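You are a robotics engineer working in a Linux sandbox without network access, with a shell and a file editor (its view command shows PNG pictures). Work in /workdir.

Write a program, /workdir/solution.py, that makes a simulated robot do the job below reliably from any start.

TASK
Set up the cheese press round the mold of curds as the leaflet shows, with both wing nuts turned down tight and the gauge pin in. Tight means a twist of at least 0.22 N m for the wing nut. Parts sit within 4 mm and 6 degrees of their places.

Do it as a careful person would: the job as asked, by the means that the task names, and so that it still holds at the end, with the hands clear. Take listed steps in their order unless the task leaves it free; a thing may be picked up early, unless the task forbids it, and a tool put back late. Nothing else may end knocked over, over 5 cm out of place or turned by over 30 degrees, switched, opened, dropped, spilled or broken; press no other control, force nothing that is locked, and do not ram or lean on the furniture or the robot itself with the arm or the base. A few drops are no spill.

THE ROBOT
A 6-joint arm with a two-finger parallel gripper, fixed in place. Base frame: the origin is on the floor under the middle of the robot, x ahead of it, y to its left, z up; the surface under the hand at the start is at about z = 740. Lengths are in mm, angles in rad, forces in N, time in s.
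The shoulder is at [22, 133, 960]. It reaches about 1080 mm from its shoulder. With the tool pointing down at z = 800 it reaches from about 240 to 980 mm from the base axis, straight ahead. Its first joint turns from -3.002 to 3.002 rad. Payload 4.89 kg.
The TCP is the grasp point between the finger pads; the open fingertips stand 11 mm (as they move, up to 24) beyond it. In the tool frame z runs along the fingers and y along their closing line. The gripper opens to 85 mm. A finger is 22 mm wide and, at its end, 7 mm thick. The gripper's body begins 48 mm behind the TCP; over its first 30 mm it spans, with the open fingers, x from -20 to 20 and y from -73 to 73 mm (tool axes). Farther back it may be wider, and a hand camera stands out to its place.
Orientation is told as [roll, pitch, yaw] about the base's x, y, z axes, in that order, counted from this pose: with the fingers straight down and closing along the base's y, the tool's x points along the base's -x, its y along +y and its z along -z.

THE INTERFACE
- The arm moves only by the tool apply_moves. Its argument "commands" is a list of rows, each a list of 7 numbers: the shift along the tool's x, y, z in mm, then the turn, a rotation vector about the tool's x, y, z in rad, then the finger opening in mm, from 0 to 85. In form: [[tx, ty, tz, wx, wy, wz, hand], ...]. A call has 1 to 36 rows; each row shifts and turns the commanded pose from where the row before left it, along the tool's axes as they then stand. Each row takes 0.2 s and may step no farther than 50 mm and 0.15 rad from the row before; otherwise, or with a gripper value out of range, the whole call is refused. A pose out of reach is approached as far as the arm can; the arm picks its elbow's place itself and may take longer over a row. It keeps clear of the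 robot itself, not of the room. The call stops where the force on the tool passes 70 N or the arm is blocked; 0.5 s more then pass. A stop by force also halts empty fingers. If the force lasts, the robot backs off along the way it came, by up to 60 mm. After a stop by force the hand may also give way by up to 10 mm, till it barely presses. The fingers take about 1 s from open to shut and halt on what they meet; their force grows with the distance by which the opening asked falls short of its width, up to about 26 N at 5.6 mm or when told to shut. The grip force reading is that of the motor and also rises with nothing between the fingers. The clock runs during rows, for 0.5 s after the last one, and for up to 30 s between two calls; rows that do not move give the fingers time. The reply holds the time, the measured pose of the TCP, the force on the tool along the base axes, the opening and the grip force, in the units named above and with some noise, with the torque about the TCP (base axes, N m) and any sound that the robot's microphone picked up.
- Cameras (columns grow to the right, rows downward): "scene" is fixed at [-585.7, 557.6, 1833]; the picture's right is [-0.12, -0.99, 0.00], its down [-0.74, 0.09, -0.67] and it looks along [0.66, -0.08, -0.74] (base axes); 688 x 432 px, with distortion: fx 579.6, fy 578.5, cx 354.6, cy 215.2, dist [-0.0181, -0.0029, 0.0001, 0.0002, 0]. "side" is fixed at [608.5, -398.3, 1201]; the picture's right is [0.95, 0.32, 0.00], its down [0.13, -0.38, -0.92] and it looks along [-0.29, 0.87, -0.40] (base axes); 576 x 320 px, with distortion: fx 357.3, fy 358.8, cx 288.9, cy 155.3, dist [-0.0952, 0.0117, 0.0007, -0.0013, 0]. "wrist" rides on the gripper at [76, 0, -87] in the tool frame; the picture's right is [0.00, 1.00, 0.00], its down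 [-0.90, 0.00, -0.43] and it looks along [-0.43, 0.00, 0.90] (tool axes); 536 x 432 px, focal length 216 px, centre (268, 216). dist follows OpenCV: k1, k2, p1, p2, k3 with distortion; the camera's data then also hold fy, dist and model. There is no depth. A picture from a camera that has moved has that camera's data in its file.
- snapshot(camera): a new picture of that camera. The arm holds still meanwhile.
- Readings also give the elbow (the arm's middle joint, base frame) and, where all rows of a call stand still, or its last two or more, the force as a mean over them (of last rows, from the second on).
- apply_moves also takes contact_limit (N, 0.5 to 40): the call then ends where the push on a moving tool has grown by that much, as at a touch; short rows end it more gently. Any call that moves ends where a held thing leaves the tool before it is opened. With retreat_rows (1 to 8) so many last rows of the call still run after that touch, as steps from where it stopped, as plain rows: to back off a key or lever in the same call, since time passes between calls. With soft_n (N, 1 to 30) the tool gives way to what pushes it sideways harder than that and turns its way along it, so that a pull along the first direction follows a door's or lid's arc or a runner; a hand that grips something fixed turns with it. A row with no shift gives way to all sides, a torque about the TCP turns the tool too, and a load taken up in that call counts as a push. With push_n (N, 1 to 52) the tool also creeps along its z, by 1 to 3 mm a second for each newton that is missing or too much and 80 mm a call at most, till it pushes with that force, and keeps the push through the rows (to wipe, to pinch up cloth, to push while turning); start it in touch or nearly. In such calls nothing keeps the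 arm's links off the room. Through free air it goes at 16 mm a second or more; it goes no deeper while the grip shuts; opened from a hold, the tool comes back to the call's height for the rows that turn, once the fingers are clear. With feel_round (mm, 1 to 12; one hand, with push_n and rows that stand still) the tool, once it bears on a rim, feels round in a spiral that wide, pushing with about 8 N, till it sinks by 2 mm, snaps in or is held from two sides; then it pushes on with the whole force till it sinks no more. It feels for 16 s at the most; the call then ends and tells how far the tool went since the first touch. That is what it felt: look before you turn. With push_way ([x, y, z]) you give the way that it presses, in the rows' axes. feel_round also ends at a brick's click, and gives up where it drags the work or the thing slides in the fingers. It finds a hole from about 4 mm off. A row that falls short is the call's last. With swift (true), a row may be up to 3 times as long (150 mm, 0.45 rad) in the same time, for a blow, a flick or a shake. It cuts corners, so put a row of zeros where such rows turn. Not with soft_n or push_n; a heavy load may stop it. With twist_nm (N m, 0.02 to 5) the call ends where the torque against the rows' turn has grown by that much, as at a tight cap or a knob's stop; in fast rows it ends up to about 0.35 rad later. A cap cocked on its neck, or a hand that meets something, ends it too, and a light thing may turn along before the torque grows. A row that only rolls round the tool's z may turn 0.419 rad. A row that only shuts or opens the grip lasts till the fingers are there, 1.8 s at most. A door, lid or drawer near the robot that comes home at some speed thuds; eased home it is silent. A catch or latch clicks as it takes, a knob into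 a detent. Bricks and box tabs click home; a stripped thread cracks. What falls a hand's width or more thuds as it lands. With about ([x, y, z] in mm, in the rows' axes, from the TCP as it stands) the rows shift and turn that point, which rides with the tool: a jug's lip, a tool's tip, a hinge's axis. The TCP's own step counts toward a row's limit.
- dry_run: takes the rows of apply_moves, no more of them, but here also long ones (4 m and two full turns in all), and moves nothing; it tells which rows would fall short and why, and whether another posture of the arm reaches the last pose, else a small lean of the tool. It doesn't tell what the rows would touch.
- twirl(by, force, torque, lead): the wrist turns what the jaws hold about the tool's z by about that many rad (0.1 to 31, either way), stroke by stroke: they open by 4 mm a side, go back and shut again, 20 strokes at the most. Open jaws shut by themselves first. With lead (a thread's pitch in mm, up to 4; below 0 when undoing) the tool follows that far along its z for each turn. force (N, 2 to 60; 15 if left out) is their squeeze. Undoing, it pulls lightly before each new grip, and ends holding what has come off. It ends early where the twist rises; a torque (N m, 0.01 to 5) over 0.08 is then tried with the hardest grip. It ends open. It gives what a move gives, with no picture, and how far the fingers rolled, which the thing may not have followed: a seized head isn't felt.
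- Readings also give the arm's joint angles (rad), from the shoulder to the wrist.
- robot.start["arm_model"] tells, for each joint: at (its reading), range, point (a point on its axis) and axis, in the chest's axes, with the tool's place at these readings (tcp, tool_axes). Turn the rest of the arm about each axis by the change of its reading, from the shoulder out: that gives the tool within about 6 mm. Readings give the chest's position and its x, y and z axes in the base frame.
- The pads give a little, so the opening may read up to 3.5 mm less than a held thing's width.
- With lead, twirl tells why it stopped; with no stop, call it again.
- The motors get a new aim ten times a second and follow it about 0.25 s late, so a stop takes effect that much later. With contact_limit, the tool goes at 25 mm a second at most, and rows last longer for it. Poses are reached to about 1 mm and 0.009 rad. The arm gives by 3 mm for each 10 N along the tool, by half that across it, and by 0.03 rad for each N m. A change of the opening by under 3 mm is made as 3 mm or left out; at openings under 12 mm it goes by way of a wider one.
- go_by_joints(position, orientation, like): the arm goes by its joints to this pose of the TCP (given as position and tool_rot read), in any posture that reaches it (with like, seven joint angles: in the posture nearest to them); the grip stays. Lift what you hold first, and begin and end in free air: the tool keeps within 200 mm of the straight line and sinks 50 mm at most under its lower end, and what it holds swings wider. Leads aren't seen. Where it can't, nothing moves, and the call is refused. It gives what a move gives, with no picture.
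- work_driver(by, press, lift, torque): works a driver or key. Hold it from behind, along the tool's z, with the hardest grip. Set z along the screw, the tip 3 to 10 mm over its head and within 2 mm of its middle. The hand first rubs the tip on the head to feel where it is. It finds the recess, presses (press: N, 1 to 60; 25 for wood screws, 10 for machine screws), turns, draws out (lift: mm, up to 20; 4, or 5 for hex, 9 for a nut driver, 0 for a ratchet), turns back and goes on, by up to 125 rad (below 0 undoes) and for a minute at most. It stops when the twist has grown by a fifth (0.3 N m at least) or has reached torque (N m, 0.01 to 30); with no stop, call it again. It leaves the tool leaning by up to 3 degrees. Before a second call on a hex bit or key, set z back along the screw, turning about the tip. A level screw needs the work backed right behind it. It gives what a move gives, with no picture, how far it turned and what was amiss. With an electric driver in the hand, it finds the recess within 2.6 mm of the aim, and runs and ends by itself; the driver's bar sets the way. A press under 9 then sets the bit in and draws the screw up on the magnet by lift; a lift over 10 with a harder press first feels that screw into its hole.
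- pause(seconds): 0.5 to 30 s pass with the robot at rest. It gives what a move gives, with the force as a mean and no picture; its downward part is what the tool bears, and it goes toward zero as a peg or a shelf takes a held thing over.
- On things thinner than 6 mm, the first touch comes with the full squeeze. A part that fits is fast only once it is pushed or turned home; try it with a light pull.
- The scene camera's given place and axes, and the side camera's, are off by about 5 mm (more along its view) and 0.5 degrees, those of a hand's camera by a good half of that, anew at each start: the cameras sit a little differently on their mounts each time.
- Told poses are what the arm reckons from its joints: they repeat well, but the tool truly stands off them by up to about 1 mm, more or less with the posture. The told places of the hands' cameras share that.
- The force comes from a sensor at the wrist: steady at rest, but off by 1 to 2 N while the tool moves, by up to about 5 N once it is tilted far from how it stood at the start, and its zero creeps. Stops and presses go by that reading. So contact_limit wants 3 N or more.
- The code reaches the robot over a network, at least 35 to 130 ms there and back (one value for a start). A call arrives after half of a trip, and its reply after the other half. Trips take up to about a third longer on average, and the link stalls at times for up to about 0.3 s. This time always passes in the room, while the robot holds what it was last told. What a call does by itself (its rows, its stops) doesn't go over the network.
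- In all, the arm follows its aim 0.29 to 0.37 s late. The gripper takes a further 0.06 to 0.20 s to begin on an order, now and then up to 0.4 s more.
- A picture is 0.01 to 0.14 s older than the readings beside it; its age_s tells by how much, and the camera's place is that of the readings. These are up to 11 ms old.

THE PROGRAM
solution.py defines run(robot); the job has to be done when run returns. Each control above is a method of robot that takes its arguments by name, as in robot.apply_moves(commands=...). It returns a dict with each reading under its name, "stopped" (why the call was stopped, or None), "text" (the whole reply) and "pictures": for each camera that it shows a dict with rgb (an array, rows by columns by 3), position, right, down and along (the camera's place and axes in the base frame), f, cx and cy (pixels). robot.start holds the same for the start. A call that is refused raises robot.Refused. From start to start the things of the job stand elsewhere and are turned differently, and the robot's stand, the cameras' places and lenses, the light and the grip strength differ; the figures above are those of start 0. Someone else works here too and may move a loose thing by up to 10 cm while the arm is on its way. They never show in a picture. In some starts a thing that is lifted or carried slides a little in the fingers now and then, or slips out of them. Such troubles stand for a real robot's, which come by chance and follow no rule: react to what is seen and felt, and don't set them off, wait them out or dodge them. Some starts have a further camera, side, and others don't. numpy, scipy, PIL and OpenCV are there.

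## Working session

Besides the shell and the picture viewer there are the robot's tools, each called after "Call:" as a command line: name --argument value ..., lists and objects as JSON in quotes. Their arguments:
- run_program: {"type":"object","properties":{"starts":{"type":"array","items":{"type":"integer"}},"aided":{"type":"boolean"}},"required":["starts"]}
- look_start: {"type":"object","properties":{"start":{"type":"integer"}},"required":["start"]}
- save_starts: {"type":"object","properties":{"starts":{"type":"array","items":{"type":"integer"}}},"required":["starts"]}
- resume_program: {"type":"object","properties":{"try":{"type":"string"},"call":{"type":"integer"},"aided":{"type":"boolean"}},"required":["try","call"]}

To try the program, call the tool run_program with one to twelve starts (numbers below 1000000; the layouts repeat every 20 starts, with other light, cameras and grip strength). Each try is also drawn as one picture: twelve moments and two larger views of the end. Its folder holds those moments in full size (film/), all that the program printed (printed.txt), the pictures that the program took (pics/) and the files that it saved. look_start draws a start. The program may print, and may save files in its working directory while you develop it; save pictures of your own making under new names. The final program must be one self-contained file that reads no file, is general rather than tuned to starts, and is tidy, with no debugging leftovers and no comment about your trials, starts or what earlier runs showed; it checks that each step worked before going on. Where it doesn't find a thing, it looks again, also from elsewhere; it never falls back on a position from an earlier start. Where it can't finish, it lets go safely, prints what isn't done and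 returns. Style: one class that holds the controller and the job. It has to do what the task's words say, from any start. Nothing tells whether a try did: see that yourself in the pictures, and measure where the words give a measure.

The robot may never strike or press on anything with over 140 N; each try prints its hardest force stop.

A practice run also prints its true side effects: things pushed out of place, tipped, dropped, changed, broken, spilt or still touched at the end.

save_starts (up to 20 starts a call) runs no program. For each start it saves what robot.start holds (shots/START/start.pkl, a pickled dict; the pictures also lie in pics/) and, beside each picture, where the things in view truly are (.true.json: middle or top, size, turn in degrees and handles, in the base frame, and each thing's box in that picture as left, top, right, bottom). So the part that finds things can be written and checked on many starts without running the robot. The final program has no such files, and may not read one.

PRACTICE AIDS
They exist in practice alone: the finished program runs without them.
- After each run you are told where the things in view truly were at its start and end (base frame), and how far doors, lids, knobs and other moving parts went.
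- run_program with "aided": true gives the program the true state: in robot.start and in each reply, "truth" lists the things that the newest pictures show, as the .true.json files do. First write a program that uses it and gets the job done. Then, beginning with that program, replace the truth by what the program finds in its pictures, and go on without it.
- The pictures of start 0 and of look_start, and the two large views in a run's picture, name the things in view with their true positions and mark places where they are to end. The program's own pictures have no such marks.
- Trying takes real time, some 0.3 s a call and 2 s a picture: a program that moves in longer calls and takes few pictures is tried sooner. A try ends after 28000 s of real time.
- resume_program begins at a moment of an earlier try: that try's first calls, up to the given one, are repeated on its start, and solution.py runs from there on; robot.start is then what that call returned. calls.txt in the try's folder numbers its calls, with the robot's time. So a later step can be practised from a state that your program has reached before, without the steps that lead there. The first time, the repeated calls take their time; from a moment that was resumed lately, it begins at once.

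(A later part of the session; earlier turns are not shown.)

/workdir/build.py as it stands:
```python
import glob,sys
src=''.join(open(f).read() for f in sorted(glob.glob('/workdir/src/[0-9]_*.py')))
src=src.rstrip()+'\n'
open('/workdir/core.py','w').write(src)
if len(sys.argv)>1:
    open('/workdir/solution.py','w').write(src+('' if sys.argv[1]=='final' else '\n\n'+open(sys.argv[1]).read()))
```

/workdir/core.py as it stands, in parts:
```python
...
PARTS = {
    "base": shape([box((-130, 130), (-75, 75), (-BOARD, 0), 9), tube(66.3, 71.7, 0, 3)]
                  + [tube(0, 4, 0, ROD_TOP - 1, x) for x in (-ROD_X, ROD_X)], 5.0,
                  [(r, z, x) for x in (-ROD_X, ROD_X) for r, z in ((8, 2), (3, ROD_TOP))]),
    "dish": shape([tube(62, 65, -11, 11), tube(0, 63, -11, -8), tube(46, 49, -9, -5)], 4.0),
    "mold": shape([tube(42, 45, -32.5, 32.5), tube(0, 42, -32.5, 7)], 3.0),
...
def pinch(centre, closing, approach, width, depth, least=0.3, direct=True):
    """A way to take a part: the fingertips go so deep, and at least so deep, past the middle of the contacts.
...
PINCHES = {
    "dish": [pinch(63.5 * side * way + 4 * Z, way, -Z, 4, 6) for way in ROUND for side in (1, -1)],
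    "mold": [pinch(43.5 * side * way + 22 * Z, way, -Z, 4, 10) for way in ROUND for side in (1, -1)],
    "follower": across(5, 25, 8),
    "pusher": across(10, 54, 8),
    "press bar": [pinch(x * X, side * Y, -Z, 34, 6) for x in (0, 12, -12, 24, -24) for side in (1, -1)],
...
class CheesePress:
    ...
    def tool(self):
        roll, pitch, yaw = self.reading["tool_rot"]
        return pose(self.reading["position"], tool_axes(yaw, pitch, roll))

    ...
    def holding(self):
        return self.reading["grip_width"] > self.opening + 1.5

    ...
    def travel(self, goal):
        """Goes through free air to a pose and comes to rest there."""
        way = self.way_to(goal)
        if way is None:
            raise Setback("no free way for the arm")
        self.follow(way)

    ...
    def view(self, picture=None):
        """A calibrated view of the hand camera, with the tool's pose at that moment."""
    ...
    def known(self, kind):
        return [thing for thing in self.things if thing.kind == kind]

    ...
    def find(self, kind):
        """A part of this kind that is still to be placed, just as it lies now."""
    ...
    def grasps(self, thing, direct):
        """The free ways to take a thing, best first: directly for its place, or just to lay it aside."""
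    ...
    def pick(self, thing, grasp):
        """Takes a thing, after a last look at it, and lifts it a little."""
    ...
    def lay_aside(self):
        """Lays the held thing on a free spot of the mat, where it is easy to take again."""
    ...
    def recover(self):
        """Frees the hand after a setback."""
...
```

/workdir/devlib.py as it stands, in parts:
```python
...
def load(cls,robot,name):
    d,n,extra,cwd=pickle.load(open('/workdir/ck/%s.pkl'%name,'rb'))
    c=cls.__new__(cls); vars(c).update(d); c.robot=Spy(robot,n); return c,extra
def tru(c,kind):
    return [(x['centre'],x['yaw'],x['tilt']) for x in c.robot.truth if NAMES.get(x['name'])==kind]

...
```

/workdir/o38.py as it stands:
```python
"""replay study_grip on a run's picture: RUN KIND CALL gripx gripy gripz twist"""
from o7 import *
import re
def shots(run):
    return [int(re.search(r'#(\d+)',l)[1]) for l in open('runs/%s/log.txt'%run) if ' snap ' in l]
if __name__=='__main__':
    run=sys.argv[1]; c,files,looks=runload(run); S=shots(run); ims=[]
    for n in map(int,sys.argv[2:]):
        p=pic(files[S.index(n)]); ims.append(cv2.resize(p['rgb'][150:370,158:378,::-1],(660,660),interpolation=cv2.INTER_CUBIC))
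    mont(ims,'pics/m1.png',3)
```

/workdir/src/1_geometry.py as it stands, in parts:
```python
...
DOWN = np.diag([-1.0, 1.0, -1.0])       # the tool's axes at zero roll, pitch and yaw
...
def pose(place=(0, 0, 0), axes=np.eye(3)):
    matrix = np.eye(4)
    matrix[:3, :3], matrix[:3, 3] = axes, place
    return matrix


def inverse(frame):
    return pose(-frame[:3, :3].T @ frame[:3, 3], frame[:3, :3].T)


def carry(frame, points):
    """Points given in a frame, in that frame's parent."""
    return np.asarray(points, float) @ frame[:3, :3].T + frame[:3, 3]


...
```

```bash
cd /workdir && cat src/3_vision.py; cat runs/035_start45/printed.txt
```

```text
# ---------------------------------------------------------------------------- vision

FREE = (30, 30, 30, 1, 1, 1)              # slacks for fitting: any pose nearby,
LEVEL = (30, 30, 0.01, 1e-5, 1e-5, 1)     # one that keeps its height and lean,
LYING = (30, 30, 0.3, 0.3, 1e-5, 1)       # or one that may also roll about the first axis


def find_edges(rgb):
    """Places, normals' angles and weights of a picture's sharp edges; soft shadows are left out."""
    fine, wide = cv2.GaussianBlur(rgb, (0, 0), 0.6), cv2.GaussianBlur(rgb, (0, 0), 2.5)
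    gx, gy, wx, wy = (cv2.Scharr(im, -1, dx, 1 - dx, scale=1 / 32) for im in (fine, wide) for dx in (1, 0))
    xx, yy, xy = (gx * gx).mean(2), (gy * gy).mean(2), (gx * gy).mean(2)
    angle = 0.5 * np.arctan2(2 * xy, xx - yy)
    size = np.sqrt(0.5 * (xx + yy + np.hypot(xx - yy, 2 * xy)))
    c, s = np.cos(angle), np.sin(angle)
    slope = np.sqrt(((wx * c[..., None] + wy * s[..., None]) ** 2).mean(2))
    rows, cols = np.indices(size.shape, np.float32)
    ahead, behind = (cv2.remap(size, cols + k * c, rows + k * s, cv2.INTER_CUBIC) for k in (1, -1))
    floor = np.percentile(size[:250], 25)
    strength = (size - slope - 0.5 * floor) / (wide.mean(2) + 25)
    keep = (size >= ahead) & (size > behind) & (strength > 0.005)
    offset = 0.5 * (ahead - behind)[keep] / (2 * size - ahead - behind)[keep]
    places = np.c_[cols[keep] + offset * c[keep], rows[keep] + offset * s[keep]]
    return places, angle[keep], np.clip(strength[keep] / 0.025, 0, 1)


def make_view(picture, camera, blockers=()):
    """A picture made ready for fitting; blockers are (solids, pose) of things in the way."""
    rgb = np.asarray(picture["rgb"], np.float32)
    places, angles, weights = find_edges(rgb)
    doubled = np.c_[np.cos(2 * angles), np.sin(2 * angles)]
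    field = np.zeros((*rgb.shape[:2], 2), np.float32)
    cols, rows = np.clip(places.round().astype(int), 0, (rgb.shape[1] - 1, rgb.shape[0] - 1)).T
    field[rows, cols] = doubled * weights[:, None]
    return SimpleNamespace(
        rgb=cv2.GaussianBlur(rgb, (0, 0), 0.8), camera=camera, blockers=list(blockers), picture=picture,
        focal=np.array([picture["f"], picture.get("fy", picture["f"])]), dist=picture.get("dist"),
        centre=np.array([picture["cx"], picture["cy"]]) - 0.5, size=np.array(rgb.shape[1::-1]),
        places=places, doubled=doubled, weights=weights, field=field, blurred={},
        tree=cKDTree(np.c_[places, 2.0 * doubled]))


def behind(view, blockers, keep=2):
    """The same view with other things in the way; the first two, the hand and its load, stay."""
    return SimpleNamespace(**{**vars(view), "blockers": view.blockers[:keep] + blockers})


def told_camera(picture):
    return pose(picture["position"], np.c_[picture["right"], picture["down"], picture["along"]])


def project(view, points):
    """Pixels of points in the base frame; far outside the picture for those behind the camera."""
    local = (points - view.camera[:3, 3]) @ view.camera[:3, :3]
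    flat = local[..., :2] / np.maximum(local[..., 2:], 1e-3)
    if view.dist is not None:
        r2 = np.minimum((flat * flat).sum(-1, keepdims=True), 1.5)
        flat = flat * (1 + view.dist[0] * r2 + view.dist[1] * r2 * r2)
    return flat * view.focal + view.centre


def in_picture(view, pixels, margin=3):
    inside = (pixels > margin) & (pixels < view.size - 1 - margin)
    return inside[..., 0] & inside[..., 1]


def visible(view, points):
    """Which points lie in the picture with no known thing before them."""
    seen = in_picture(view, project(view, points))
    seen[seen] = ~hidden(view.blockers, points[seen], view.camera[:3, 3])
    return seen


def look_up(image, pixels):
    """The image's values at the nearest pixels."""
    cols = np.clip(pixels[..., 0] + 0.5, 0, image.shape[1] - 1).astype(np.intp)
    rows = np.clip(pixels[..., 1] + 0.5, 0, image.shape[0] - 1).astype(np.intp)
    return image[rows, cols]


def edge_field(view, blur):
    """Near edges, a vector of up to unit length at twice the angle of their normal."""
    if blur not in view.blurred:
        field = cv2.GaussianBlur(view.field, (0, 0), blur) * np.float32(2.6 * blur)
        view.blurred[blur] = field / np.maximum(1, np.linalg.norm(field, axis=2, keepdims=True))
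    return view.blurred[blur]


def outline(part, frame, view):
    """The part's edges that this view should show: points, pixels and normals in the picture."""
    eye = carry(inverse(frame), view.camera[:3, 3])
    edges = [part.edges]
    for solid in part.solids:
        if solid.planes is None and solid.high - solid.low > 5:
            ratio = solid.outer / flat_distance(eye, (solid.x, 0))
            for side in (1, -1) if ratio < 0.9 else ():
                angle = heading(eye - solid.x * X) + side * np.arccos(ratio)
                foot = solid.x * X + solid.outer * bearing(angle)
                edges.append(line(foot + solid.low * Z, foot + solid.high * Z, part.step))
    edges = np.vstack(edges)
    edges = edges[~hidden([(part.solids, np.eye(4))], edges[:, :3], eye)]
    points = carry(frame, edges[:, :3])
    pixels = project(view, points)
    along = project(view, points + 0.1 * edges[:, 3:] @ frame[:3, :3].T) - pixels
    length = np.linalg.norm(along, axis=1) * np.linalg.norm(points - view.camera[:3, 3], axis=1)
    keep = visible(view, points) & (length > 0.03 * view.focal[0])
    return points[keep], pixels[keep], unit(along[keep, ::-1] * (-1, 1))


def double_angle(normals):
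    return np.c_[normals[:, 0] ** 2 - normals[:, 1] ** 2, 2 * normals[:, 0] * normals[:, 1]]


def match(view, pixels, normals, reach):
    """For each point of an outline, how far off the nearest like edge is and how well it agrees."""
    doubled = double_angle(normals)
    _, index = view.tree.query(np.c_[pixels, 2.0 * doubled])
    offset = view.places[index] - pixels
    across = (offset * normals).sum(1)
    aside = np.maximum((offset * offset).sum(1) - across ** 2 - 0.6, 0)
    parallel = np.clip((view.doubled[index] * doubled).sum(1), 0, 1) ** 2
    return across, view.weights[index] * parallel * np.exp(-0.5 * (across ** 2 + 0.5 * aside) / reach ** 2)


def agreement(part, frame, views, reach=0.8):
    """The share of the part's outline that the pictures show, from 0 to 1."""
    found = [match(view, *outline(part, frame, view)[1:], reach)[1] for view in views]
    found = np.concatenate(found)
    return found.sum() / (len(found) + 8)


def equations(view, frame, points, normals, reach):
    """Weighted rates of an outline's pixels by its part's shift and turn, and how far they are off."""
    pixels = project(view, points)
    across, weight = match(view, pixels, normals, reach)
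    rate = 10 * np.stack([((project(view, points + 0.1 * step) - pixels) * normals).sum(1)
                          for step in np.eye(3)], axis=1)
    root = np.sqrt(weight)
    return np.c_[rate, np.cross(points - frame[:3, 3], rate)] * root[:, None], across * root


def nudged(frame, step):
    return pose(frame[:3, 3] + step[:3], turn(step[3:]) @ frame[:3, :3])


def fit(part, frame, views, slack=FREE, axes=np.eye(3), reaches=(2.5, 1.7, 1.2, 0.9, 0.7)):
    """Moves a pose until the part's outline lies on the edges.

    slack tells how far the pose may well be off, along and about the given axes.
    """
    spread = np.kron(np.eye(2), axes)
    stiffness = spread @ np.diag(1 / np.square(slack)) @ spread.T
    first = frame
    for reach in reaches:
        outlines, seen_at = [(view, *outline(part, frame, view)) for view in views], frame
        for _ in range(2):
            normal = stiffness + np.diag([0.02, 0.02, 0.02, 4, 4, 4])
            pull = stiffness @ np.r_[first[:3, 3] - frame[:3, 3], rotvec(first @ inverse(frame))]
            for view, points, _, normals in outlines:
                rate, off = equations(view, frame, carry(frame @ inverse(seen_at), points), normals, reach)
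                normal, pull = normal + rate.T @ rate, pull + rate.T @ off
            frame = nudged(frame, np.linalg.solve(normal, pull))
    return frame


def sweep(part, frame, views, shifts, blur, count=60):
    """A rough agreement of the part with the pictures, for each of many shifts of its pose."""
    total, weight = np.zeros(len(shifts)), 0.0
    for view in views:
        points, _, normals = outline(part, frame, view)
        if len(points) >= 8:
            pick = np.linspace(0, len(points) - 1, min(count, len(points))).astype(int)
            field = look_up(edge_field(view, blur), project(view, points[pick] + shifts[:, None]))
            total += (field * double_angle(normals[pick])).sum(2).mean(1) * len(points)
            weight += len(points)
    return total / (weight + 8)


def grid(reach, step):
    """Level shifts within a circle."""
    x, y = np.mgrid[-(reach // step):reach // step + 1, -(reach // step):reach // step + 1] * step
    inside = np.hypot(x, y) <= reach
    return np.c_[x[inside], y[inside], np.zeros(inside.sum())]


def chart(middle, half, step=2.0):
    """The cells of a level map: its middle's pose and its half lengths along that pose's x and y."""
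    y, x = np.mgrid[-half[1]:half[1] + 1:step, -half[0]:half[0] + 1:step]
    return SimpleNamespace(cells=carry(middle, np.dstack([x, y, 0 * x])), axes=middle[:3, :3], step=step)


def mapped(views, area, z, measure):
    """The mean of what measure(view, cells) tells of a map's cells at heights z; near views count more."""
    cells = area.cells * (1, 1, 0) + np.multiply.outer(z, Z)
    total, count = 0.0, 0.1
    for view in views:
        weight = (250 / np.linalg.norm(cells - view.camera[:3, 3], axis=2)) ** 2
        weight *= visible(view, cells.reshape(-1, 3)).reshape(weight.shape)
        total, count = total + weight * measure(view, cells), count + weight
    return total / count


def edge_directions(view, cells):
    """The edges at a map's cells, as complex numbers at twice the angle of their normals on the map."""
    pixels = project(view, cells)
    field = look_up(edge_field(view, 1.2), pixels) @ (1, 1j)
    normals = np.dstack([np.cos(np.angle(field) / 2), np.sin(np.angle(field) / 2)])
    dy, dx = ((rate * normals).sum(2) for rate in np.gradient(pixels, axis=(0, 1)))
    return abs(field) * np.exp(2j * np.arctan2(dy, dx))


def stripes(view, cells):
    """How plainly the picture is finely striped at a map's cells."""
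    grey = np.log(view.rgb.mean(2) + 20)
    light, dark = (cv2.morphologyEx(grey, way, np.ones((7, 7))) for way in (cv2.MORPH_CLOSE, cv2.MORPH_OPEN))
    return look_up(light - dark, project(view, cells)).clip(0, 0.6)


def oddness(view, cells):
    """How far the colour at each of a map's cells differs from that on all four sides of it."""
    colour = np.log(look_up(view.rgb, project(view, cells)) + 20)
    around = cv2.blur(colour, (4, 4))
    return np.min([np.linalg.norm(colour - np.roll(around, by, axis), axis=2)
                   for by in (10, -10) for axis in (0, 1)], axis=0).clip(0, 0.7)


def peaks(score, apart, count):
    """Rows and columns of the highest peaks that lie so many cells apart."""
    tops = np.argwhere(score >= cv2.dilate(score, np.ones((2 * apart + 1,) * 2)))
    return sorted(map(tuple, tops), key=lambda top: -score[top])[:count]


def likely_matches(field, area, points, weights, yaws, count):
    """The level poses at which a pattern of points suits a map best; weights(yaw) are the points' own."""
    half, scores = int(np.linalg.norm(points, axis=1).max() / area.step) + 2, []
    layers = [cv2.GaussianBlur(part(field).astype(np.float32), (0, 0), 1.0) for part in (np.real, np.imag)]
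    for yaw in yaws:
        cols, rows = (points @ turn(yaw * Z).T / area.step + half + 0.5).astype(int).T[:2]
        kernel = np.zeros((2 * half + 1, 2 * half + 1), np.complex64)
        np.add.at(kernel, (rows, cols), weights(yaw))
        scores.append(sum(cv2.filter2D(layer, -1, part(kernel).copy(), borderType=cv2.BORDER_CONSTANT)
                          for layer, part in zip(layers, (np.real, np.imag))))
    best = np.argmax(scores, axis=0)
    return [pose(area.cells[top] * (1, 1, 0), turn(yaws[best[top]] * Z) @ area.axes)
            for top in peaks(np.max(scores, axis=0), 8, count)]


def likely_poses(kind, views, area, floor, count=3):
    """Upright poses on a floor at which a large part's telltale edges seem to show."""
    part, z = PARTS[kind], floor + RESTING[kind][0][2, 3]
    edges = part.edges[abs(part.edges[:, 2] - TELLTALE[kind]) < 2.5]
    normals = -double_angle(edges[:, 3:]) @ (1, 1j)
    yaws = [0.0] if part.solids[0].planes is None else np.arange(0, np.pi, min(0.05, 6 / part.radius))
    field = mapped(views, area, z + TELLTALE[kind], edge_directions)
    return [shifted(frame, z * Z) for frame in likely_matches(
        field, area, edges[:, :3], lambda yaw: normals * np.exp(2j * yaw), yaws, count)]


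def lying_spring(views, place):
    """Where a spring may lie near a place on a floor: its coils make a striped patch."""
    area, points = chart(pose(place), (32, 32), 1.0), chart(pose(), (13, 21), 0.5).cells.reshape(-1, 3)
    inside = (abs(points) < (9, 16.5, 1)).all(1)
    field = mapped(views, area, place[2] + 8.5, stripes)
    frame = likely_matches(field, area, points, lambda _: inside - inside.mean(), np.arange(0, np.pi, 0.05), 1)[0]
    return shifted(frame, place[2] * Z) @ resting(8.5, 90)[0]


def likely_places(views, area, z):
    """Small spots that stand out from what is round them; those in a quiet neighbourhood come first."""
    odd = mapped(views, area, z, oddness)
    spot, around = (cv2.GaussianBlur(odd, (0, 0), size / area.step) for size in (6, 25))
    tops = [top for top in peaks(spot - around, 4, 30) if spot[top] > around[top] + 0.07]
    return [area.cells[top] * (1, 1, 0) + z[top] * Z for top in sorted(tops, key=lambda top: 2 * around[top] - spot[top])]


def evidence(part, frame, views):
    """By how much, in mm a view, the outline that shows outweighs that which is missing."""
    found = np.concatenate([match(view, *outline(part, frame, view)[1:], 0.8)[1] for view in views])
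    return (found - 0.3).sum() * part.step / len(views)


def cross_evidence(part, frame, views):
    """The evidence apart from each view's main direction; a straight edge of something else gives none."""
    total = 0.0
    for view in views:
        _, pixels, normals = outline(part, frame, view)
        found, doubled = match(view, pixels, normals, 0.8)[1], double_angle(normals)
        total += (found - 0.3)[doubled @ unit(found @ doubled) < 0.5].sum()
    return total * part.step / len(views)


def is_red(frame, views):
    """Whether a bar is red rather than of plain wood."""
    points = carry(frame, np.linspace(-80 * X, 80 * X, 8))
    red, green, _ = sum(look_up(view.rgb, project(view, points[visible(view, points)])).sum(0) for view in views)
    return red > 1.55 * green


def best_pose(part, guesses, views, shifts):
    """The pose that suits the views best, starting from guesses that may be off by the shifts."""
    rough = []
    for guess in guesses:
        scores = sweep(part, guess, views, shifts, 1.3, 50)
        rough.append((scores.max(), shifted(guess, shifts[scores.argmax()])))
    rough[1:] = sorted(rough[1:], key=lambda item: -item[0])[:1 + min(3, len(rough) // 8)]
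    fits = [fit(part, frame, views, (10, 10, 3, 0.3, 0.3, 1)) for _, frame in rough]
    return max(fits, key=lambda frame: evidence(part, frame, views))


def correct(views, change):
    for view in views:
        view.camera = view.camera @ change


def calibrate_roughly(views):
    """Shifts the views' camera to where the open finger pads look as they do."""
    shifts = np.vstack([grid(12, 1.0) + z * Z for z in np.arange(-21, 22, 1.5)])
    scores = sum(sweep(PADS, view.tool, [behind(view, [], 0)], -shifts @ view.camera[:3, :3].T, 1.3) for view in views)
    correct(views, pose(shifts[scores.argmax()]))


def calibrate(views, thing):
    """Fits the views' camera to the open finger pads and to a level thing of known height.

    That thing's place is fitted along with it.
    """
    for reach in np.repeat((4, 3, 2, 1.4, 1, 0.7), 3):
        normal, pull = np.diag([0.02, 0.02, 0.02, 100, 100, 100, 0.02, 0.02, 1e6, 1e12, 1e12, 100]), np.zeros(12)
        for view in views:
            for seen_in, part, frame, weight, loose in ((view, thing.part, thing.pose, 1, 1),
                                                        (behind(view, [], 0), PADS, view.tool, 4, 0)):
                points, _, normals = outline(part, frame, seen_in)
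                rate, off = equations(view, frame, points, normals, reach)
                axes, lever = view.camera[:3, :3], frame[:3, 3] - view.camera[:3, 3]
                row = np.c_[-rate[:, :3] @ axes, -(rate[:, 3:] + np.cross(lever, rate[:, :3])) @ axes, loose * rate]
                normal, pull = normal + weight * row.T @ row, pull + weight * row.T @ off
        step = np.linalg.solve(normal, pull)
        correct(views, nudged(np.eye(4), step[:6]))
        thing.pose = nudged(thing.pose, step[6:])
[407.6, 649.1, 1006.1] [0.02, 0.04, 0.0] [0.5, -0.5, -1.3]
```

```bash
cd /workdir && grep -n -A40 "^#168 \|#169 " runs/034_start45/log.txt | cut -c1-260 | head -70; grep -h "pick .*bar" runs/03[0-4]*/log.txt | cut -c1-160; grep -h "pick " runs/03[0-4]*/log.txt | grep -v FAILED | awk '{for(i=1;i<=NF;i++) if($i=="seen") print $3, $(i+1)}' | sort | awk '{k=$1; if(!(k in m)){m[k]=$2; a[k]=$2} else {a[k]=a[k]" "$2}} END{for(k in a) print k, a[k]}'
```

```text
233:#168 check pusher 0.71 0.61 [-0.99 -0.35  0.18] [-1.29 -0.61 73.  ] -
234:#168 advance pusher 316.20 881.95 56.92
235:  #169 R888 apply n=9  t=320 p=[373.7 615.  864.2] r=[ 0.1  0.2 44.8] F=[ 0.2 -0.4  0.2] M=[0.07 0.05 0.  ] w=85.3 g=0 j6=0.12  
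236-  #170 R889 snap wrist
237-  #171 R894 apply n=8  t=322 p=[366.7 516.5 865.1] r=[-0.3 -0.2 45.4] F=[ 0.  -0.3 -0.4] M=[0.06 0.01 0.  ] w=85.3 g=0 j6=0.02  
238-  #172 R895 snap wrist
239-  #173 R901 apply n=9  t=325 p=[275.5 609.3 865.6] r=[ 0.1  0.2 44.8] F=[ 0.8 -0.4  0. ] M=[0.07 0.09 0.  ] w=85.3 g=0 j6=0.24  
240-  #174 R902 snap wrist
241-#174 find press bar 0.87 463.45 [324.2  565.36 760.11] axis 1.00 - True
242-  #175 R910 apply n=16  t=330 p=[324.4 565.  817.9] r=[ -0.3  -0.1 135.1] F=[ 0.3 -0.9 -0.1] M=[0.14 0.05 0.01] w=46.4 g=0 j6=-1.44  
243-  #176 R911 snap wrist
244-  #177 R922 apply n=11 {'contact_limit': 5.0} t=333 p=[323.7 566.1 787. ] r=[ -0.3  -0.1 135.1] F=[ 0.2 -0.4  0.1] M=[0.05 0.04 0.01] w=46.4 g=0 j6=-1.44  
245-  #178 R925 apply n=2  t=334 p=[323.8 566.2 785.1] r=[  0.1   0.2 135.1] F=[0.3 0.  0.9] M=[0.   0.04 0.03] w=46.4 g=0 j6=-1.44  
246-  #179 R928 apply n=7 {'contact_limit': 4.0} t=336 p=[323.5 566.  777.7] r=[  0.1   0.1 135.1] F=[ 0.2 -0.3  0.1] M=[0.05 0.05 0.01] w=46.4 g=0 j6=-1.44  
247-#179 reach 3.63 2.00 False [-0.24  0.11  0.07]
248-  #180 R937 apply n=1  t=337 p=[324.  565.6 777.9] r=[  0.1   0.1 135.1] F=[ 0.8 -0.6  0.8] M=[-0.01 -0.02  0.01] w=34.0 g=36 j6=-1.44  
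249-  #181 R943 apply n=3 {'contact_limit': 15.0} t=339 p=[324.1 565.8 807.4] r=[  0.1   0.3 135.1] F=[ 0.1 -0.2 -0.6] M=[-0.03 -0.04  0.  ] w=34.0 g=36 j6=-1.44  
250-#181 pick press bar z [-0. -0. -1.] seen 0.83 w 34 34.00 grip [-0.36  0.   17.89]
251-#181 take press bar 0 0.20
252-  #182 R950 apply n=9  t=342 p=[ 407.7  648.9 1006. ] r=[  0.   -0.2 135.1] F=[ 0.5 -0.5 -1.3] M=[0.02 0.04 0.  ] w=34.0 g=36 j6=-1.46  
253-  #183 R951 snap wrist
254-#183 study_grip press bar False False 0.37 0.38 [1.17 0.15 0.03] [-10.81   0.11   1.41] [ 0.04 -0.8  -0.27]
255-#183 shows_press True 661.11
256-#183 study_slot 0.75 [[ 0.49 -0.49 -0.  ] [ 0.23 -0.08 -0.  ]]
257-#183 aim press bar 0 [-0.  0. -1.]
258-  #184 R955 apply n=2  t=343 p=[429.3 672.  992.5] r=[  0.   -0.2 135.2] F=[-0.4 -0.1 -0.8] M=[-0.03 -0.12 -0.02] w=34.0 g=36 j6=-1.47  
259-  #185 R957 apply n=1  t=344 p=[429.3 672.  992.2] r=[  0.   -0.1 134.7] F=[0.4 0.1 0.1] M=[-0.08 -0.01  0.01] w=34.0 g=35 j6=-1.46  
260-  #186 R960 apply n=2  t=345 p=[430.5 671.8 984.1] r=[  0.3  -0.4 134.7] F=[ 0.5 -0.7  0. ] M=[0.04 0.01 0.01] w=34.0 g=36 j6=-1.46  
261-  #187 R981 apply n=36 {'contact_limit': 4.0} t=349 p=[430.  672.3 961.3] r=[  0.3  -0.8 134.7] F=[ 0.6 -0.5 -0.9] M=[ 0.01  0.02 -0.01] w=34.0 g=36 j6=-1.46 stopped in row 19: the force on the tool changed by as much as was asked; the commanded pose now l
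262-#187 tap [430. 672.] 88 -1.50 (65.26 [-0.48  0.53])
263-  #188 R984 apply n=1  t=350 p=[430.  672.4 965.4] r=[  0.   -0.3 134.7] F=[ 0.4 -0.5 -0.8] M=[ 0.02  0.01 -0.02] w=34.0 g=36 j6=-1.46  
264-  #189 R987 apply n=2  t=351 p=[429.2 671.7 965.6] r=[  0.3  -0.6 134.7] F=[ 1.1 -0.5 -1. ] M=[0.04 0.09 0.01] w=34.0 g=36 j6=-1.46  
265-  #190 R990 apply n=1  t=352 p=[429.1 671.5 965.5] r=[ -0.4  -0.3 134.7] F=[ 0.3 -0.7 -1.3] M=[ 0.05 -0.01  0.  ] w=34.0 g=36 j6=-1.46  
266-  #191 R1002 apply n=36 {'contact_limit': 4.0} t=355 p=[429.1 671.9 958.8] r=[ -0.4  -0.3 134.7] F=[ 0.7 -0.5 -0.3] M=[0.01 0.03 0.  ] w=34.0 g=36 j6=-1.46 stopped in row 10: the force on the tool changed by as much as was asked; the commanded pose now lie
267-#191 tap [429. 672.] 69.26 -1.50 (62.76 [0.06 0.43])
268-  #192 R1005 apply n=1  t=356 p=[429.  671.8 962.9] r=[ -0.4  -0.3 134.7] F=[ 0.2  0.2 -0.6] M=[-0.07 -0.03  0.01] w=34.0 g=36 j6=-1.46  
269-  #193 R1009 apply n=2  t=357 p=[429.2 673.1 962.9] r=[  0.3  -0.3 134.7] F=[ 0.8 -0.8 -0.7] M=[ 0.06  0.05 -0.01] w=34.0 g=36 j6=-1.46  
270-  #194 R1021 apply n=36 {'contact_limit': 4.0} t=360 p=[429.2 672.9 957. ] r=[  0.3  -0.7 134.7] F=[ 0.3 -0.2 -0.8] M=[-0.04 -0.01  0.01] w=34.0 g=36 j6=-1.46 stopped in row 10: the force on the tool changed by as much as was asked; the commanded pose now 
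271-#194 tap [429. 673.] 66.76 -1.50 (60.96 [-0.07 -0.11])
272-  #195 R1024 apply n=1  t=360 p=[428.9 672.9 961.6] r=[  0.2  -0.6 134.7] F=[ 0.2 -1.3 -0.8] M=[ 0.13 -0.02 -0.02] w=34.0 g=36 j6=-1.46  
273-  #196 R1028 apply n=2  t=362 p=[430.4 673.5 961.1] r=[  0.    0.  135.2] F=[ 0.1 -0.3 -0.7] M=[ 0.   -0.04 -0.04] w=34.0 g=36 j6=-1.47  
274-  #197 R1031 apply n=1  t=362 p=[430.4 673.5 960.9] r=[  0.    0.1 134.8] F=[0.3 0.  0.1] M=[-0.05 -0.01 -0.02] w=34.0 g=36 j6=-1.46  
275-  #198 R1048 apply n=36 {'contact_limit': 4.0} t=366 p=[429.9 673.6 950.8] r=[  0.    0.2 134.7] F=[ 0.3 -0.5 -0.4] M=[ 0.02 -0.01 -0.01] w=34.0 g=36 j6=-1.46 stopped in row 12: the force on the tool changed by as much as was asked; the commanded pose now 
#236 pick press bar z [-0. -0. -1.] seen 0.78 w 34 34.00 grip [-0.28  0.   17.17]
#190 pick press bar z [-0.  0. -1.] seen 0.84 w 34 33.90 grip [ 0.13  0.   18.07]
#353 pick top bar z [ 0.  0. -1.] seen 0.80 w 28 28.10 grip [ 0.52  0.   17.84]
#179 pick press bar z [-0. -0. -1.] seen 0.84 w 34 33.90 grip [ 0.38  0.   17.51]
#367 pick top bar z [ 0. -0. -1.] seen 0.76 w 28 28.20 grip [ 0.19  0.   17.2 ]
#183 pick press bar z [ 0. -0. -1.] seen 0.83 w 34 33.90 grip [ 0.54  0.   17.3 ]
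#328 pick top bar z [ 0.  0. -1.] seen 0.77 w 28 27.90 grip [-0.25 -0.   18.2 ]
#172 pick press bar z [-0.  0. -1.] seen 0.89 w 34 34.00 grip [ 0.18  0.   17.95]
#319 pick top bar z [-0. -0. -1.] seen 0.83 w 28 27.90 grip [-0.43  0.   18.13]
#180 pick press bar z [-0. -0. -1.] seen 0.85 w 34 34.00 grip [-0.6   0.   17.55]
#324 pick top bar z [-0.  0. -1.] seen 0.84 w 28 27.90 grip [-0.37 -0.   17.67]
#182 pick press bar z [ 0.  0. -1.] seen 0.84 w 34 33.90 grip [-0.1   0.   16.77]
#209 pick press bar z [-0.05  0.06 -1.  ] seen 0.77 w 34 33.90 grip [-0.76  0.   17.85]
#368 pick FAILED[the top bar is no longer where it was] top bar z [ 0.  0. -1.] seen 0.07 w 28 40.00 grip ?
#392 pick top bar z [ 0.  0. -1.] seen 0.80 w 28 28.00 grip [-0.42  0.   18.14]
#170 pick press bar z [-0. -0. -1.] seen 0.83 w 34 34.00 grip [-0.02  0.   17.79]
#308 pick top bar z [ 0.  0. -1.] seen 0.82 w 28 28.10 grip [-0.35  0.   18.45]
#171 pick press bar z [ 0. -0. -1.] seen 0.80 w 34 34.00 grip [-0.76  0.   16.9 ]
#333 pick top bar z [ 0. -0. -1.] seen 0.82 w 28 28.00 grip [ 0.38  0.   17.96]
#200 pick press bar z [-0. -0. -1.] seen 0.83 w 34 34.00 grip [ 0.6   0.   17.96]
#341 pick top bar z [-0.  0. -1.] seen 0.82 w 28 28.10 grip [ 0.15  0.   18.08]
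#175 pick press bar z [ 0. -0. -1.] seen 0.80 w 34 33.90 grip [-0.49  0.   18.61]
#337 pick top bar z [ 0.  0. -1.] seen 0.79 w 28 28.00 grip [-0.  0. 18.]
#190 pick press bar z [-0.  0. -1.] seen 0.83 w 34 34.00 grip [-0.35 -0.   17.78]
#346 pick top bar z [ 0.  0. -1.] seen 0.80 w 28 28.00 grip [-0.13  0.   18.26]
#165 pick press bar z [ 0.  0. -1.] seen 0.85 w 34 34.10 grip [ 0.28 -0.   16.99]
#315 pick top bar z [ 0.  0. -1.] seen 0.87 w 28 27.90 grip [ 0.8   0.   17.86]
#164 pick press bar z [ 0.  0. -1.] seen 0.85 w 34 34.00 grip [-0.4   0.   17.76]
#310 pick top bar z [-0.  0. -1.] seen 0.81 w 28 28.10 grip [-0.39  0.   17.53]
#215 pick press bar z [-0. -0. -1.] seen 0.77 w 34 34.00 grip [ 0.21  0.   17.95]
#368 pick top bar z [-0.  0. -1.] seen 0.81 w 28 28.00 grip [ 0.4  -0.   18.08]
#187 pick press bar z [ 0.  0. -1.] seen 0.81 w 34 34.00 grip [ 0.26  0.   17.41]
#380 pick top bar z [ 0. -0. -1.] seen 0.81 w 28 28.10 grip [ 0.8  0.  18.2]
#181 pick press bar z [-0. -0. -1.] seen 0.83 w 34 34.00 grip [-0.36  0.   17.89]
#172 pick press bar z [-0.  0. -1.] seen 0.85 w 34 34.00 grip [ 0.55  0.   17.48]
#350 pick top bar z [ 0.  0. -1.] seen 0.84 w 28 27.90 grip [-11.74  -0.    18.07]
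#197 pick press bar z [-0.  0. -1.] seen 0.82 w 34 34.10 grip [-0.48 -0.   17.89]
#339 pick top bar z [ 0. -0. -1.] seen 0.79 w 28 27.90 grip [-0.44  0.   17.19]
#183 pick press bar z [ 0.  0. -1.] seen 0.82 w 34 34.10 grip [-0.1  0.  16.9]
#337 pick top bar z [ 0.  0. -1.] seen 0.78 w 28 27.90 grip [-0.11  0.   17.98]
press 0.77 0.77 0.78 0.80 0.80 0.81 0.82 0.82 0.83 0.83 0.83 0.83 0.83 0.84 0.84 0.84 0.85 0.85 0.85 0.85 0.89
dish 0.54 0.56 0.58 0.61 0.61 0.61 0.62 0.63 0.63 0.63 0.64 0.64 0.65 0.65 0.65 0.65 0.66 0.67 0.69 0.71
nut 0.36 0.39 0.42 0.42 0.43 0.43 0.44 0.45 0.46 0.46 0.47 0.48 0.48 0.48 0.49 0.49 0.50 0.50 0.50 0.50 0.50 0.51 0.52 0.52 0.52 0.52 0.53 0.53 0.54 0.54 0.55 0.55 0.56 0.56 0.56 0.56 0.56 0.57 0.57 0.58 0.58 0.58 0.59 0.59 0.59 0.59 0.61 0.63 0.63 0.64 0.66
seat 0.45 0.45 0.48 0.48 0.51 0.52 0.53 0.53 0.54 0.54 0.55 0.56 0.56 0.57 0.57 0.58 0.58 0.59 0.59 0.61 0.61 0.61 0.61 0.62 0.62 0.63 0.63 0.64 0.64 0.64 0.66 0.66 0.66 0.67 0.68 0.68 0.69 0.71
pin 0.40 0.42 0.42 0.43 0.45 0.45 0.47 0.48 0.48 0.49 0.49 0.50 0.53 0.54 0.54 0.59
mold 0.58 0.60 0.61 0.65 0.66 0.66 0.67 0.68 0.68 0.73 0.74 0.74 0.74 0.76 0.76 0.77 0.77 0.78 0.79 0.79 0.80
follower 0.56 0.56 0.58 0.58 0.58 0.58 0.59 0.60 0.62 0.62 0.62 0.63 0.63 0.64 0.64 0.64 0.65 0.66 0.67 0.67
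top 0.76 0.77 0.78 0.79 0.79 0.80 0.80 0.80 0.81 0.81 0.81 0.82 0.82 0.82 0.83 0.84 0.84 0.87
spring 0.40 0.41 0.42 0.42 0.44 0.44 0.44 0.45 0.46 0.47 0.47 0.48 0.50 0.50 0.51 0.51 0.51 0.51 0.53 0.53 0.53 0.53 0.53 0.53 0.54 0.54 0.55 0.55 0.55 0.55 0.55 0.56 0.56 0.57 0.58 0.59 0.60 0.61
pusher 0.55 0.56 0.59 0.59 0.59 0.63 0.64 0.64 0.64 0.64 0.66 0.67 0.68 0.68 0.70 0.70 0.71 0.72 0.74 0.78
collar 0.40 0.47 0.47 0.47 0.49 0.49 0.50 0.50 0.50 0.51 0.51 0.51 0.51 0.51 0.52 0.52 0.53 0.53 0.53 0.53 0.53 0.53 0.54 0.54 0.54 0.54 0.54 0.54 0.55 0.55 0.55 0.56 0.56 0.56 0.57 0.57 0.57 0.57 0.58 0.58 0.58 0.58 0.58 0.59 0.59 0.59 0.59 0.59 0.59 0.59 0.59 0.60 0.61 0.61 0.61 0.62 0.63 0.63 0.63 0.63 0.65 0.65 0.66 0.69 0.71
```

```bash
cd /workdir && sed -n 276,320p runs/034_start45/log.txt | cut -c1-200; grep -h "lower .*bar" runs/03[0-4]*/log.txt | cut -c1-100 | awk '{$1="";print}' | sort | uniq -c; grep -h "study_grip .*bar" runs/03[0-4]*/log.txt | cut -c1-60; cat o39.py; cat rv.py
```

```text
#198 tap [430. 673.] 64.96 -1.50 (54.76 [-0.5   0.03])
  #199 R1051 apply n=1  t=366 p=[429.8 673.4 954.8] r=[  0.    0.1 134.7] F=[ 0.6 -0.7 -1.1] M=[0.06 0.06 0.01] w=34.0 g=36 j6=-1.46  
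  #200 R1054 apply n=2  t=368 p=[430.7 672.1 954.9] r=[ -0.2  -0.4 134.7] F=[ 0.4 -0.3 -1.5] M=[-0.02  0.02  0.  ] w=34.0 g=36 j6=-1.46  
  #201 R1057 apply n=1  t=368 p=[429.6 672.3 955.7] r=[ -0.2  -0.4 134.7] F=[ 0.3 -0.6 -1.8] M=[ 0.05  0.01 -0.01] w=34.0 g=35 j6=-1.46  
  #202 R1071 apply n=36 {'contact_limit': 4.0} t=371 p=[429.3 672.1 948. ] r=[ -0.1  -0.4 134.7] F=[ 0.3 -0.1 -0.4] M=[-0.05 -0.01 -0.01] w=34.0 g=36 j6=-1.46 stopped in row 11: the force on the tool 
#202 tap [430. 672.] 58.76 -1.50 (51.96 [-0.3  -0.12])
  #203 R1073 apply n=1  t=372 p=[429.3 672.5 951.6] r=[ -0.2  -0.4 134.7] F=[ 0.8  0.3 -0.6] M=[-0.09  0.06  0.  ] w=34.0 g=35 j6=-1.46  
  #204 R1077 apply n=2  t=373 p=[430.  671.4 952.2] r=[  0.3   0.  135.2] F=[ 0.1 -0.6 -1.1] M=[ 0.03 -0.02 -0.02] w=34.0 g=36 j6=-1.47  
  #205 R1079 apply n=1  t=374 p=[430.6 672.4 952.1] r=[  0.1  -0.6 134.7] F=[ 0.6 -0.5 -0.3] M=[ 0.01  0.04 -0.01] w=34.0 g=35 j6=-1.46  
  #206 R1122 apply n=36 {'contact_limit': 4.0} t=381 p=[429.7 672.5 906.4] r=[ -0.1  -0.8 134.7] F=[ 0.9 -0.6  1.4] M=[-0.01  0.    0.  ] w=34.0 g=37 j6=-1.46 stopped in row 30: the force on the tool 
#206 tap [430. 672.] 55.96 -1.50 (10.36 [-0.86  0.09])
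#206 lower press bar 5 10.36
  #207 R1130 apply n=1  t=382 p=[429.7 672.5 906.4] r=[ -0.1  -0.8 134.7] F=[ 0.3 -0.4  1.1] M=[ 0.06  0.03 -0.01] w=46.4 g=0 j6=-1.46  
  #208 R1132 apply n=3  t=383 p=[429.8 672.5 941.5] r=[ -0.1  -0.8 134.7] F=[ 0.7 -0.1  0.7] M=[-0.01  0.12 -0.01] w=46.4 g=0 j6=-1.46  
  #209 R1140 apply n=18  t=388 p=[469.  633.  983.3] r=[-0.2  0.  45.1] F=[-0.1 -0.4  0.9] M=[0.06 0.02 0.01] w=85.3 g=0 j6=0.03  
  #210 R1141 snap wrist
  #211 R1148 apply n=4  t=390 p=[391.6 710.6 983.1] r=[-0.2  0.  45.1] F=[ 2.  -1.5  1.6] M=[0.08 0.09 0.  ] w=85.7 g=0 j6=0.18  
  #212 R1149 snap wrist
#212 check FAILED[the press bar is not in its place] press bar 0.18 0.24 [-0.12 -2.56 88.16] [  2.18  -1.84 188.16] -
#212 advance FAILED[the press bar is not in its place] press bar 389.90 1149.70 59.21
  #213 R1160 apply n=1  t=391 p=[391.9 710.3 983.1] r=[-0.2  0.  45.1] F=[ 1.4 -1.6  1.8] M=[0.08 0.06 0.01] w=85.7 g=0 j6=0.18  
  #214 R1167 apply n=6 {'contact_limit': 10.0} t=393 p=[ 391.8  710.4 1012.6] r=[-0.2  0.  45.1] F=[ 0.3 -0.2 -0.1] M=[0.06 0.04 0.  ] w=85.3 g=0 j6=0.18  
#214 recover ?
  #215 R1170 apply n=4  t=395 p=[ 480.  718. 1071.] r=[ 0.2  0.1 45.1] F=[-0.4 -0.3  0.5] M=[ 0.04 -0.07  0.  ] w=85.3 g=0 j6=0.09  
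  #216 R1171 snap wrist
  #217 R1174 apply n=4  t=396 p=[ 471.5  619.9 1071. ] r=[ 0.  -0.2 44.6] F=[ 0.8 -0.7  0.3] M=[ 0.11  0.14 -0.01] w=85.3 g=0 j6=0.03  
  #218 R1175 snap wrist
  #219 R1179 apply n=5  t=398 p=[ 380.7  710.6 1071.6] r=[-0.1 -0.2 45.1] F=[ 0.6 -0.8 -0.2] M=[0.12 0.11 0.  ] w=85.3 g=0 j6=0.19  
  #220 R1179 snap wrist
#220 scan [ 2. -2.] (press bar)
  #221 R1188 apply n=7  t=402 p=[218.8 831.  987.6] r=[ 0.2  0.2 45.1] F=[0.1 0.1 0.4] M=[0.   0.02 0.02] w=85.3 g=0 j6=0.43  
  #222 R1188 snap wrist
  #223 R1193 apply n=6  t=404 p=[333.5 718.4 987.4] r=[ 0.1  0.  45.1] F=[0.4 0.5 0. ] M=[-0.09  0.08  0.01] w=85.3 g=0 j6=0.24  
  #224 R1193 snap wrist
  #225 R1197 apply n=6  t=406 p=[468.5 584.3 987.7] r=[ 0.1  0.  45.1] F=[-0.8  0.4  0.7] M=[-0.07 -0.11  0.  ] w=85.3 g=0 j6=-0.02  
  #226 R1198 snap wrist
  #227 R1201 apply n=6  t=408 p=[609.1 442.5 987.2] r=[ 0.1  0.  45.1] F=[0.4 0.4 0.2] M=[-0.06  0.08  0.  ] w=85.3 g=0 j6=-0.30  
  #228 R1202 snap wrist
  #229 R1205 apply n=6  t=410 p=[736.5 315.7 986.7] r=[ 0.1  0.  45.1] F=[ 0.7 -0.2  0.2] M=[ 0.01  0.11 -0.01] w=85.3 g=0 j6=-0.53  
  #230 R1207 snap wrist
  #231 R1213 apply n=10  t=414 p=[767.3 550.7 853.4] r=[ 0.   0.2 85. ] F=[-0.3  0.   0.8] M=[ 0.   -0.04  0.01] w=85.3 g=0 j6=-0.97  
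  #232 R1214 snap wrist
  #233 R1219 apply n=10  t=417 p=[803.4 430.8 852.6] r=[ 0.  -0.2 44.9] F=[ 0.5 -0.1  0.4] M=[ 0.02  0.07 -0.01] w=85.3 g=0 j6=-0.41  
  #234 R1220 snap wrist
  #235 R1224 apply n=9  t=420 p=[710.9 522.4 853.2] r=[ 0.  -0.2 44.9] F=[ 0.1 -0.8  0.6] M=[0.12 0.02 0.  ] w=85.3 g=0 j6=-0.27  
      1  lower press bar 0 -0.25
      1  lower press bar 0 -0.34
      1  lower press bar 0 -1.06
      2  lower press bar 0 0.02
      1  lower press bar 0 0.06
      1  lower press bar 0 0.13
      1  lower press bar 0 0.14
      1  lower press bar 0 46.87
      2  lower press bar 1 -0.03
      1  lower press bar 1 -0.15
      1  lower press bar 1 1.47
      1  lower press bar 1 2.45
      1  lower press bar 2 -0.15
      1  lower press bar 3 0.27
      1  lower press bar 4 0.30
      1  lower press bar 5 10.36
      1  lower press bar 5 17.30
      1  lower press bar 5 65.00
      1  lower press bar 5 67.99
      1  lower top bar 0 -0.05
      2  lower top bar 0 -0.06
      1  lower top bar 0 -0.13
      1  lower top bar 0 -0.14
      1  lower top bar 0 -0.21
      1  lower top bar 0 -0.24
      1  lower top bar 0 -0.30
      1  lower top bar 0 -0.39
      1  lower top bar 0 -0.50
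      1  lower top bar 0 0.00
      1  lower top bar 0 0.04
      1  lower top bar 0 0.06
      1  lower top bar 0 0.21
      2  lower top bar 0 0.22
      1  lower top bar 1 -0.41
      1  lower top bar 1 -0.43
      1  survey [ -0.04 -35.49 -26.01] () ((dish err[-1. -0.5 0.2] T0 ev245 t0) (mold err[ 0.6 -0.4 0.
      1  survey [ -0.07 -35.38 -26.01] () ((dish err[ 0.1 -1.3 0.6] T0 ev491 t0) (mold err[-0.2 -0.3 1.
      1  survey [ -0.26 -35.37 -26.01] () ((dish err[-0.6 -2.4 0.1] T0 ev412 t0) (mold err[ 0.4 -1.3 0.
      1  survey [ -0.77 -35.29 -26.01] () ((dish err[-1.1 -1.3 0.5] T0 ev373 t0) (mold err[ 0.3 -0.3 1.
#238 study_grip press bar False 0.68 0.74 [ 1.05 -0.05  0.07
#192 study_grip press bar False 0.67 0.75 [ 0.11 -0.04  0.07
#355 study_grip top bar True 0.39 0.67 [-0.61 -0.47  0.05] [
#357 study_grip top bar False 0.66 0.66 [ 0.08 -0.01  0.01] 
#181 study_grip press bar False 0.73 0.82 [ 0.08 -0.    0.09
#369 study_grip top bar False 0.67 0.73 [ 0.4  -0.03  0.08] 
#185 study_grip press bar False 0.69 0.80 [0.39 0.04 0.07] [
#330 study_grip top bar False 0.68 0.72 [0.01 0.   0.06] [0.
#174 study_grip press bar False 0.71 0.80 [1.21 0.08 0.07] [
#321 study_grip top bar False 0.68 0.70 [-0.84 -0.    0.05] 
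#182 study_grip press bar False 0.65 0.73 [0.59 0.01 0.06] [
#326 study_grip top bar False 0.67 0.71 [0.73 0.04 0.06] [0.
#184 study_grip press bar False 0.67 0.72 [ 0.35 -0.12  0.06
#211 study_grip press bar False 0.79 0.79 [-0.73 -0.06  0.02
#394 study_grip top bar False 0.70 0.71 [ 0.48 -0.06  0.04] 
#172 study_grip press bar False 0.73 0.77 [0.23 0.01 0.07] [
#310 study_grip top bar False 0.76 0.77 [-0.08  0.02  0.03] 
#173 study_grip press bar False 0.71 0.77 [ 0.64 -0.02  0.08
#335 study_grip top bar False 0.69 0.74 [ 0.47 -0.04  0.07] 
#202 study_grip press bar False 0.66 0.72 [-0.07 -0.05  0.07
#343 study_grip top bar False 0.70 0.72 [-0.24 -0.01  0.04] 
#177 study_grip press bar False 0.70 0.80 [ 0.27 -0.01  0.08
#339 study_grip top bar False 0.69 0.74 [0.53 0.02 0.08] [0.
#192 study_grip press bar False 0.68 0.75 [ 0.83 -0.    0.06
#348 study_grip top bar False 0.64 0.68 [-0.4  -0.04  0.05] 
#167 study_grip press bar False 0.71 0.76 [ 0.53 -0.07  0.06
#317 study_grip top bar False 0.69 0.72 [ 0.62 -0.11  0.05] 
#166 study_grip press bar False 0.66 0.78 [0.83 0.04 0.06] [
#312 study_grip top bar False 0.62 0.69 [-0.3  -0.06  0.08] 
#217 study_grip press bar False 0.61 0.67 [ 0.36 -0.1   0.07
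#370 study_grip top bar False 0.60 0.63 [ 0.75 -0.06  0.06] 
#189 study_grip press bar True 0.65 0.78 [0.93 0.02 0.07] [1
#191 study_grip press bar False 0.78 0.78 [-0.01 -0.02  0.01
#382 study_grip top bar False 0.56 0.65 [0.44 0.01 0.07] [ 0
#183 study_grip press bar False False 0.37 0.38 [1.17 0.15 0
#174 study_grip press bar False False 0.68 0.76 [ 0.96 -0.01
#352 study_grip top bar False False 0.67 0.71 [0.24 0.01 0.0
#199 study_grip press bar False False 0.71 0.78 [0.1  0.   0
#341 study_grip top bar False False 0.74 0.77 [0.58 0.02 0.0
#185 study_grip press bar False False 0.58 0.63 [ 0.7  -0.14
#339 study_grip top bar False False 0.56 0.65 [0.22 0.04 0.0
from o38 import *
run='033_start97'; c,files,looks=runload(run); S=shots(run)
c.held=make_thing('spring',np.eye(4))
ax=turn(np.radians(14.9)*Y)
for s in (1,-1):
    tool=c.view(pic(files[S.index(301)])).tool if False else told_camera(pic(files[S.index(301)]))@inverse(c.mount)
orig=pose((0.43,0,18.15),tool[:3,:3].T); c.grip=orig
for n in (301,303,305,307,309):
    v=vw(c,files[S.index(n)],17); g,s=c.study_grip(v,orig); print(n,s,g[:3,3],np.degrees(rotvec(g@inverse(orig))))
    if s: c.grip=g
"""reload pictures of a run with the calibration of a checkpoint"""
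from viz import *
import viz
np.set_printoptions(precision=2,suppress=True,linewidth=200)
def pic(path):
    j=json.load(open(path+'.json')); j['rgb']=cv2.imread(path+'.png')[:,:,::-1].copy(); return j
def state(name):
    d,n,extra,cwd=pickle.load(open('/workdir/ck/%s.pkl'%name,'rb'))
    c=CheesePress.__new__(CheesePress); vars(c).update(d); return c
def vw(c,path,w=85):
    c.reading=dict(c.reading,grip_width=w); return c.view(pic(path))
def runload(run):
    """controller after the survey, all wrist pictures in snapshot order, and the looks"""
    tag=run.replace('start','')
    ck=sorted(glob.glob('/workdir/ck/%s_*.pkl'%tag),key=lambda f:int(f[:-4].split('_')[-1]))[0]
    c=state(os.path.basename(ck)[:-4])
    for t in c.things+[c.mat]: t.part=PARTS[t.kind]
    files=sorted(f[:-5] for f in glob.glob('/workdir/runs/%s/pics/*.json'%run) if not os.path.basename(f).startswith('000') and not f.endswith('.true.json'))
    files.sort(key=lambda f:int(os.path.basename(f).split('_')[0]))
    looks=pickle.load(open('/workdir/runs/%s/looks.pkl'%run,'rb'))
    return c,files,looks
import os
```

```bash
cd /workdir && cat > t10.py <<'EOF'
import sys; sys.path.insert(0,"/workdir")
import devlib, pickle
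def run(robot):
    c,_=devlib.load(CheesePress,robot,'034_45_168'); c.reading=robot.start
    for t in c.things+[c.mat]: t.part=PARTS[t.kind]
    c.opening=25.0
    bar=c.known('press bar')[0]; hover=c.tool()
    c.held=bar; c.width=34.0
    c.grip=pose((-90,0,17.9),DOWN.T)
    data=[]
    def shot(kind,nominal):
        v=c.view(); t=devlib.tru(c,kind)
        local=carry(inverse(v.tool),np.array(t[0][0])) if t else None
        data.append(dict(kind=kind,picture={k:v.picture[k] for k in v.picture},local=local,nominal=nominal,width=c.reading['grip_width']))
        pickle.dump(data,open('/workdir/ck/barslides.pkl','wb'))
        print(kind,nominal,local); return local
    shot('press bar',-90)
    c.lay_aside()
    for kind,offsets in (('press bar',(90,45,-45,22,0)),('top bar',(90,-60,35,-25,0))):
      for off in offsets:
        try:
            thing=c.find(kind); w=34 if kind=='press bar' else 28
            keep=PINCHES[kind]; got=None
            PINCHES[kind]=[pinch(x*X,s*Y,-Z,w,5) for x in (off,-off) for s in (1,-1)]
            for g in c.grasps(thing,True):
                if abs((inverse(g.tool)@thing.pose)[0,3]-off)<3: got=g; break
            PINCHES[kind]=keep
            if got is None: print('no grasp',kind,off); continue
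            c.pick(thing,got)
            c.travel(hover)
            local=shot(kind,off)
            if local is not None and c.holding(): c.grip[0,3]=local[0]
            c.recover() if not c.holding() else c.lay_aside()
        except Setback as e:
            print('setback',e); c.recover()
EOF
python3 build.py t10.py && grep -n "^DOWN\|def tool_axes" -A3 src/1_geometry.py
```

```text
18:DOWN = np.diag([-1.0, 1.0, -1.0])       # the tool's axes at zero roll, pitch and yaw
19-Setback = RuntimeError                  # raised where a step has gone wrong and may be tried anew
20-
21-
```

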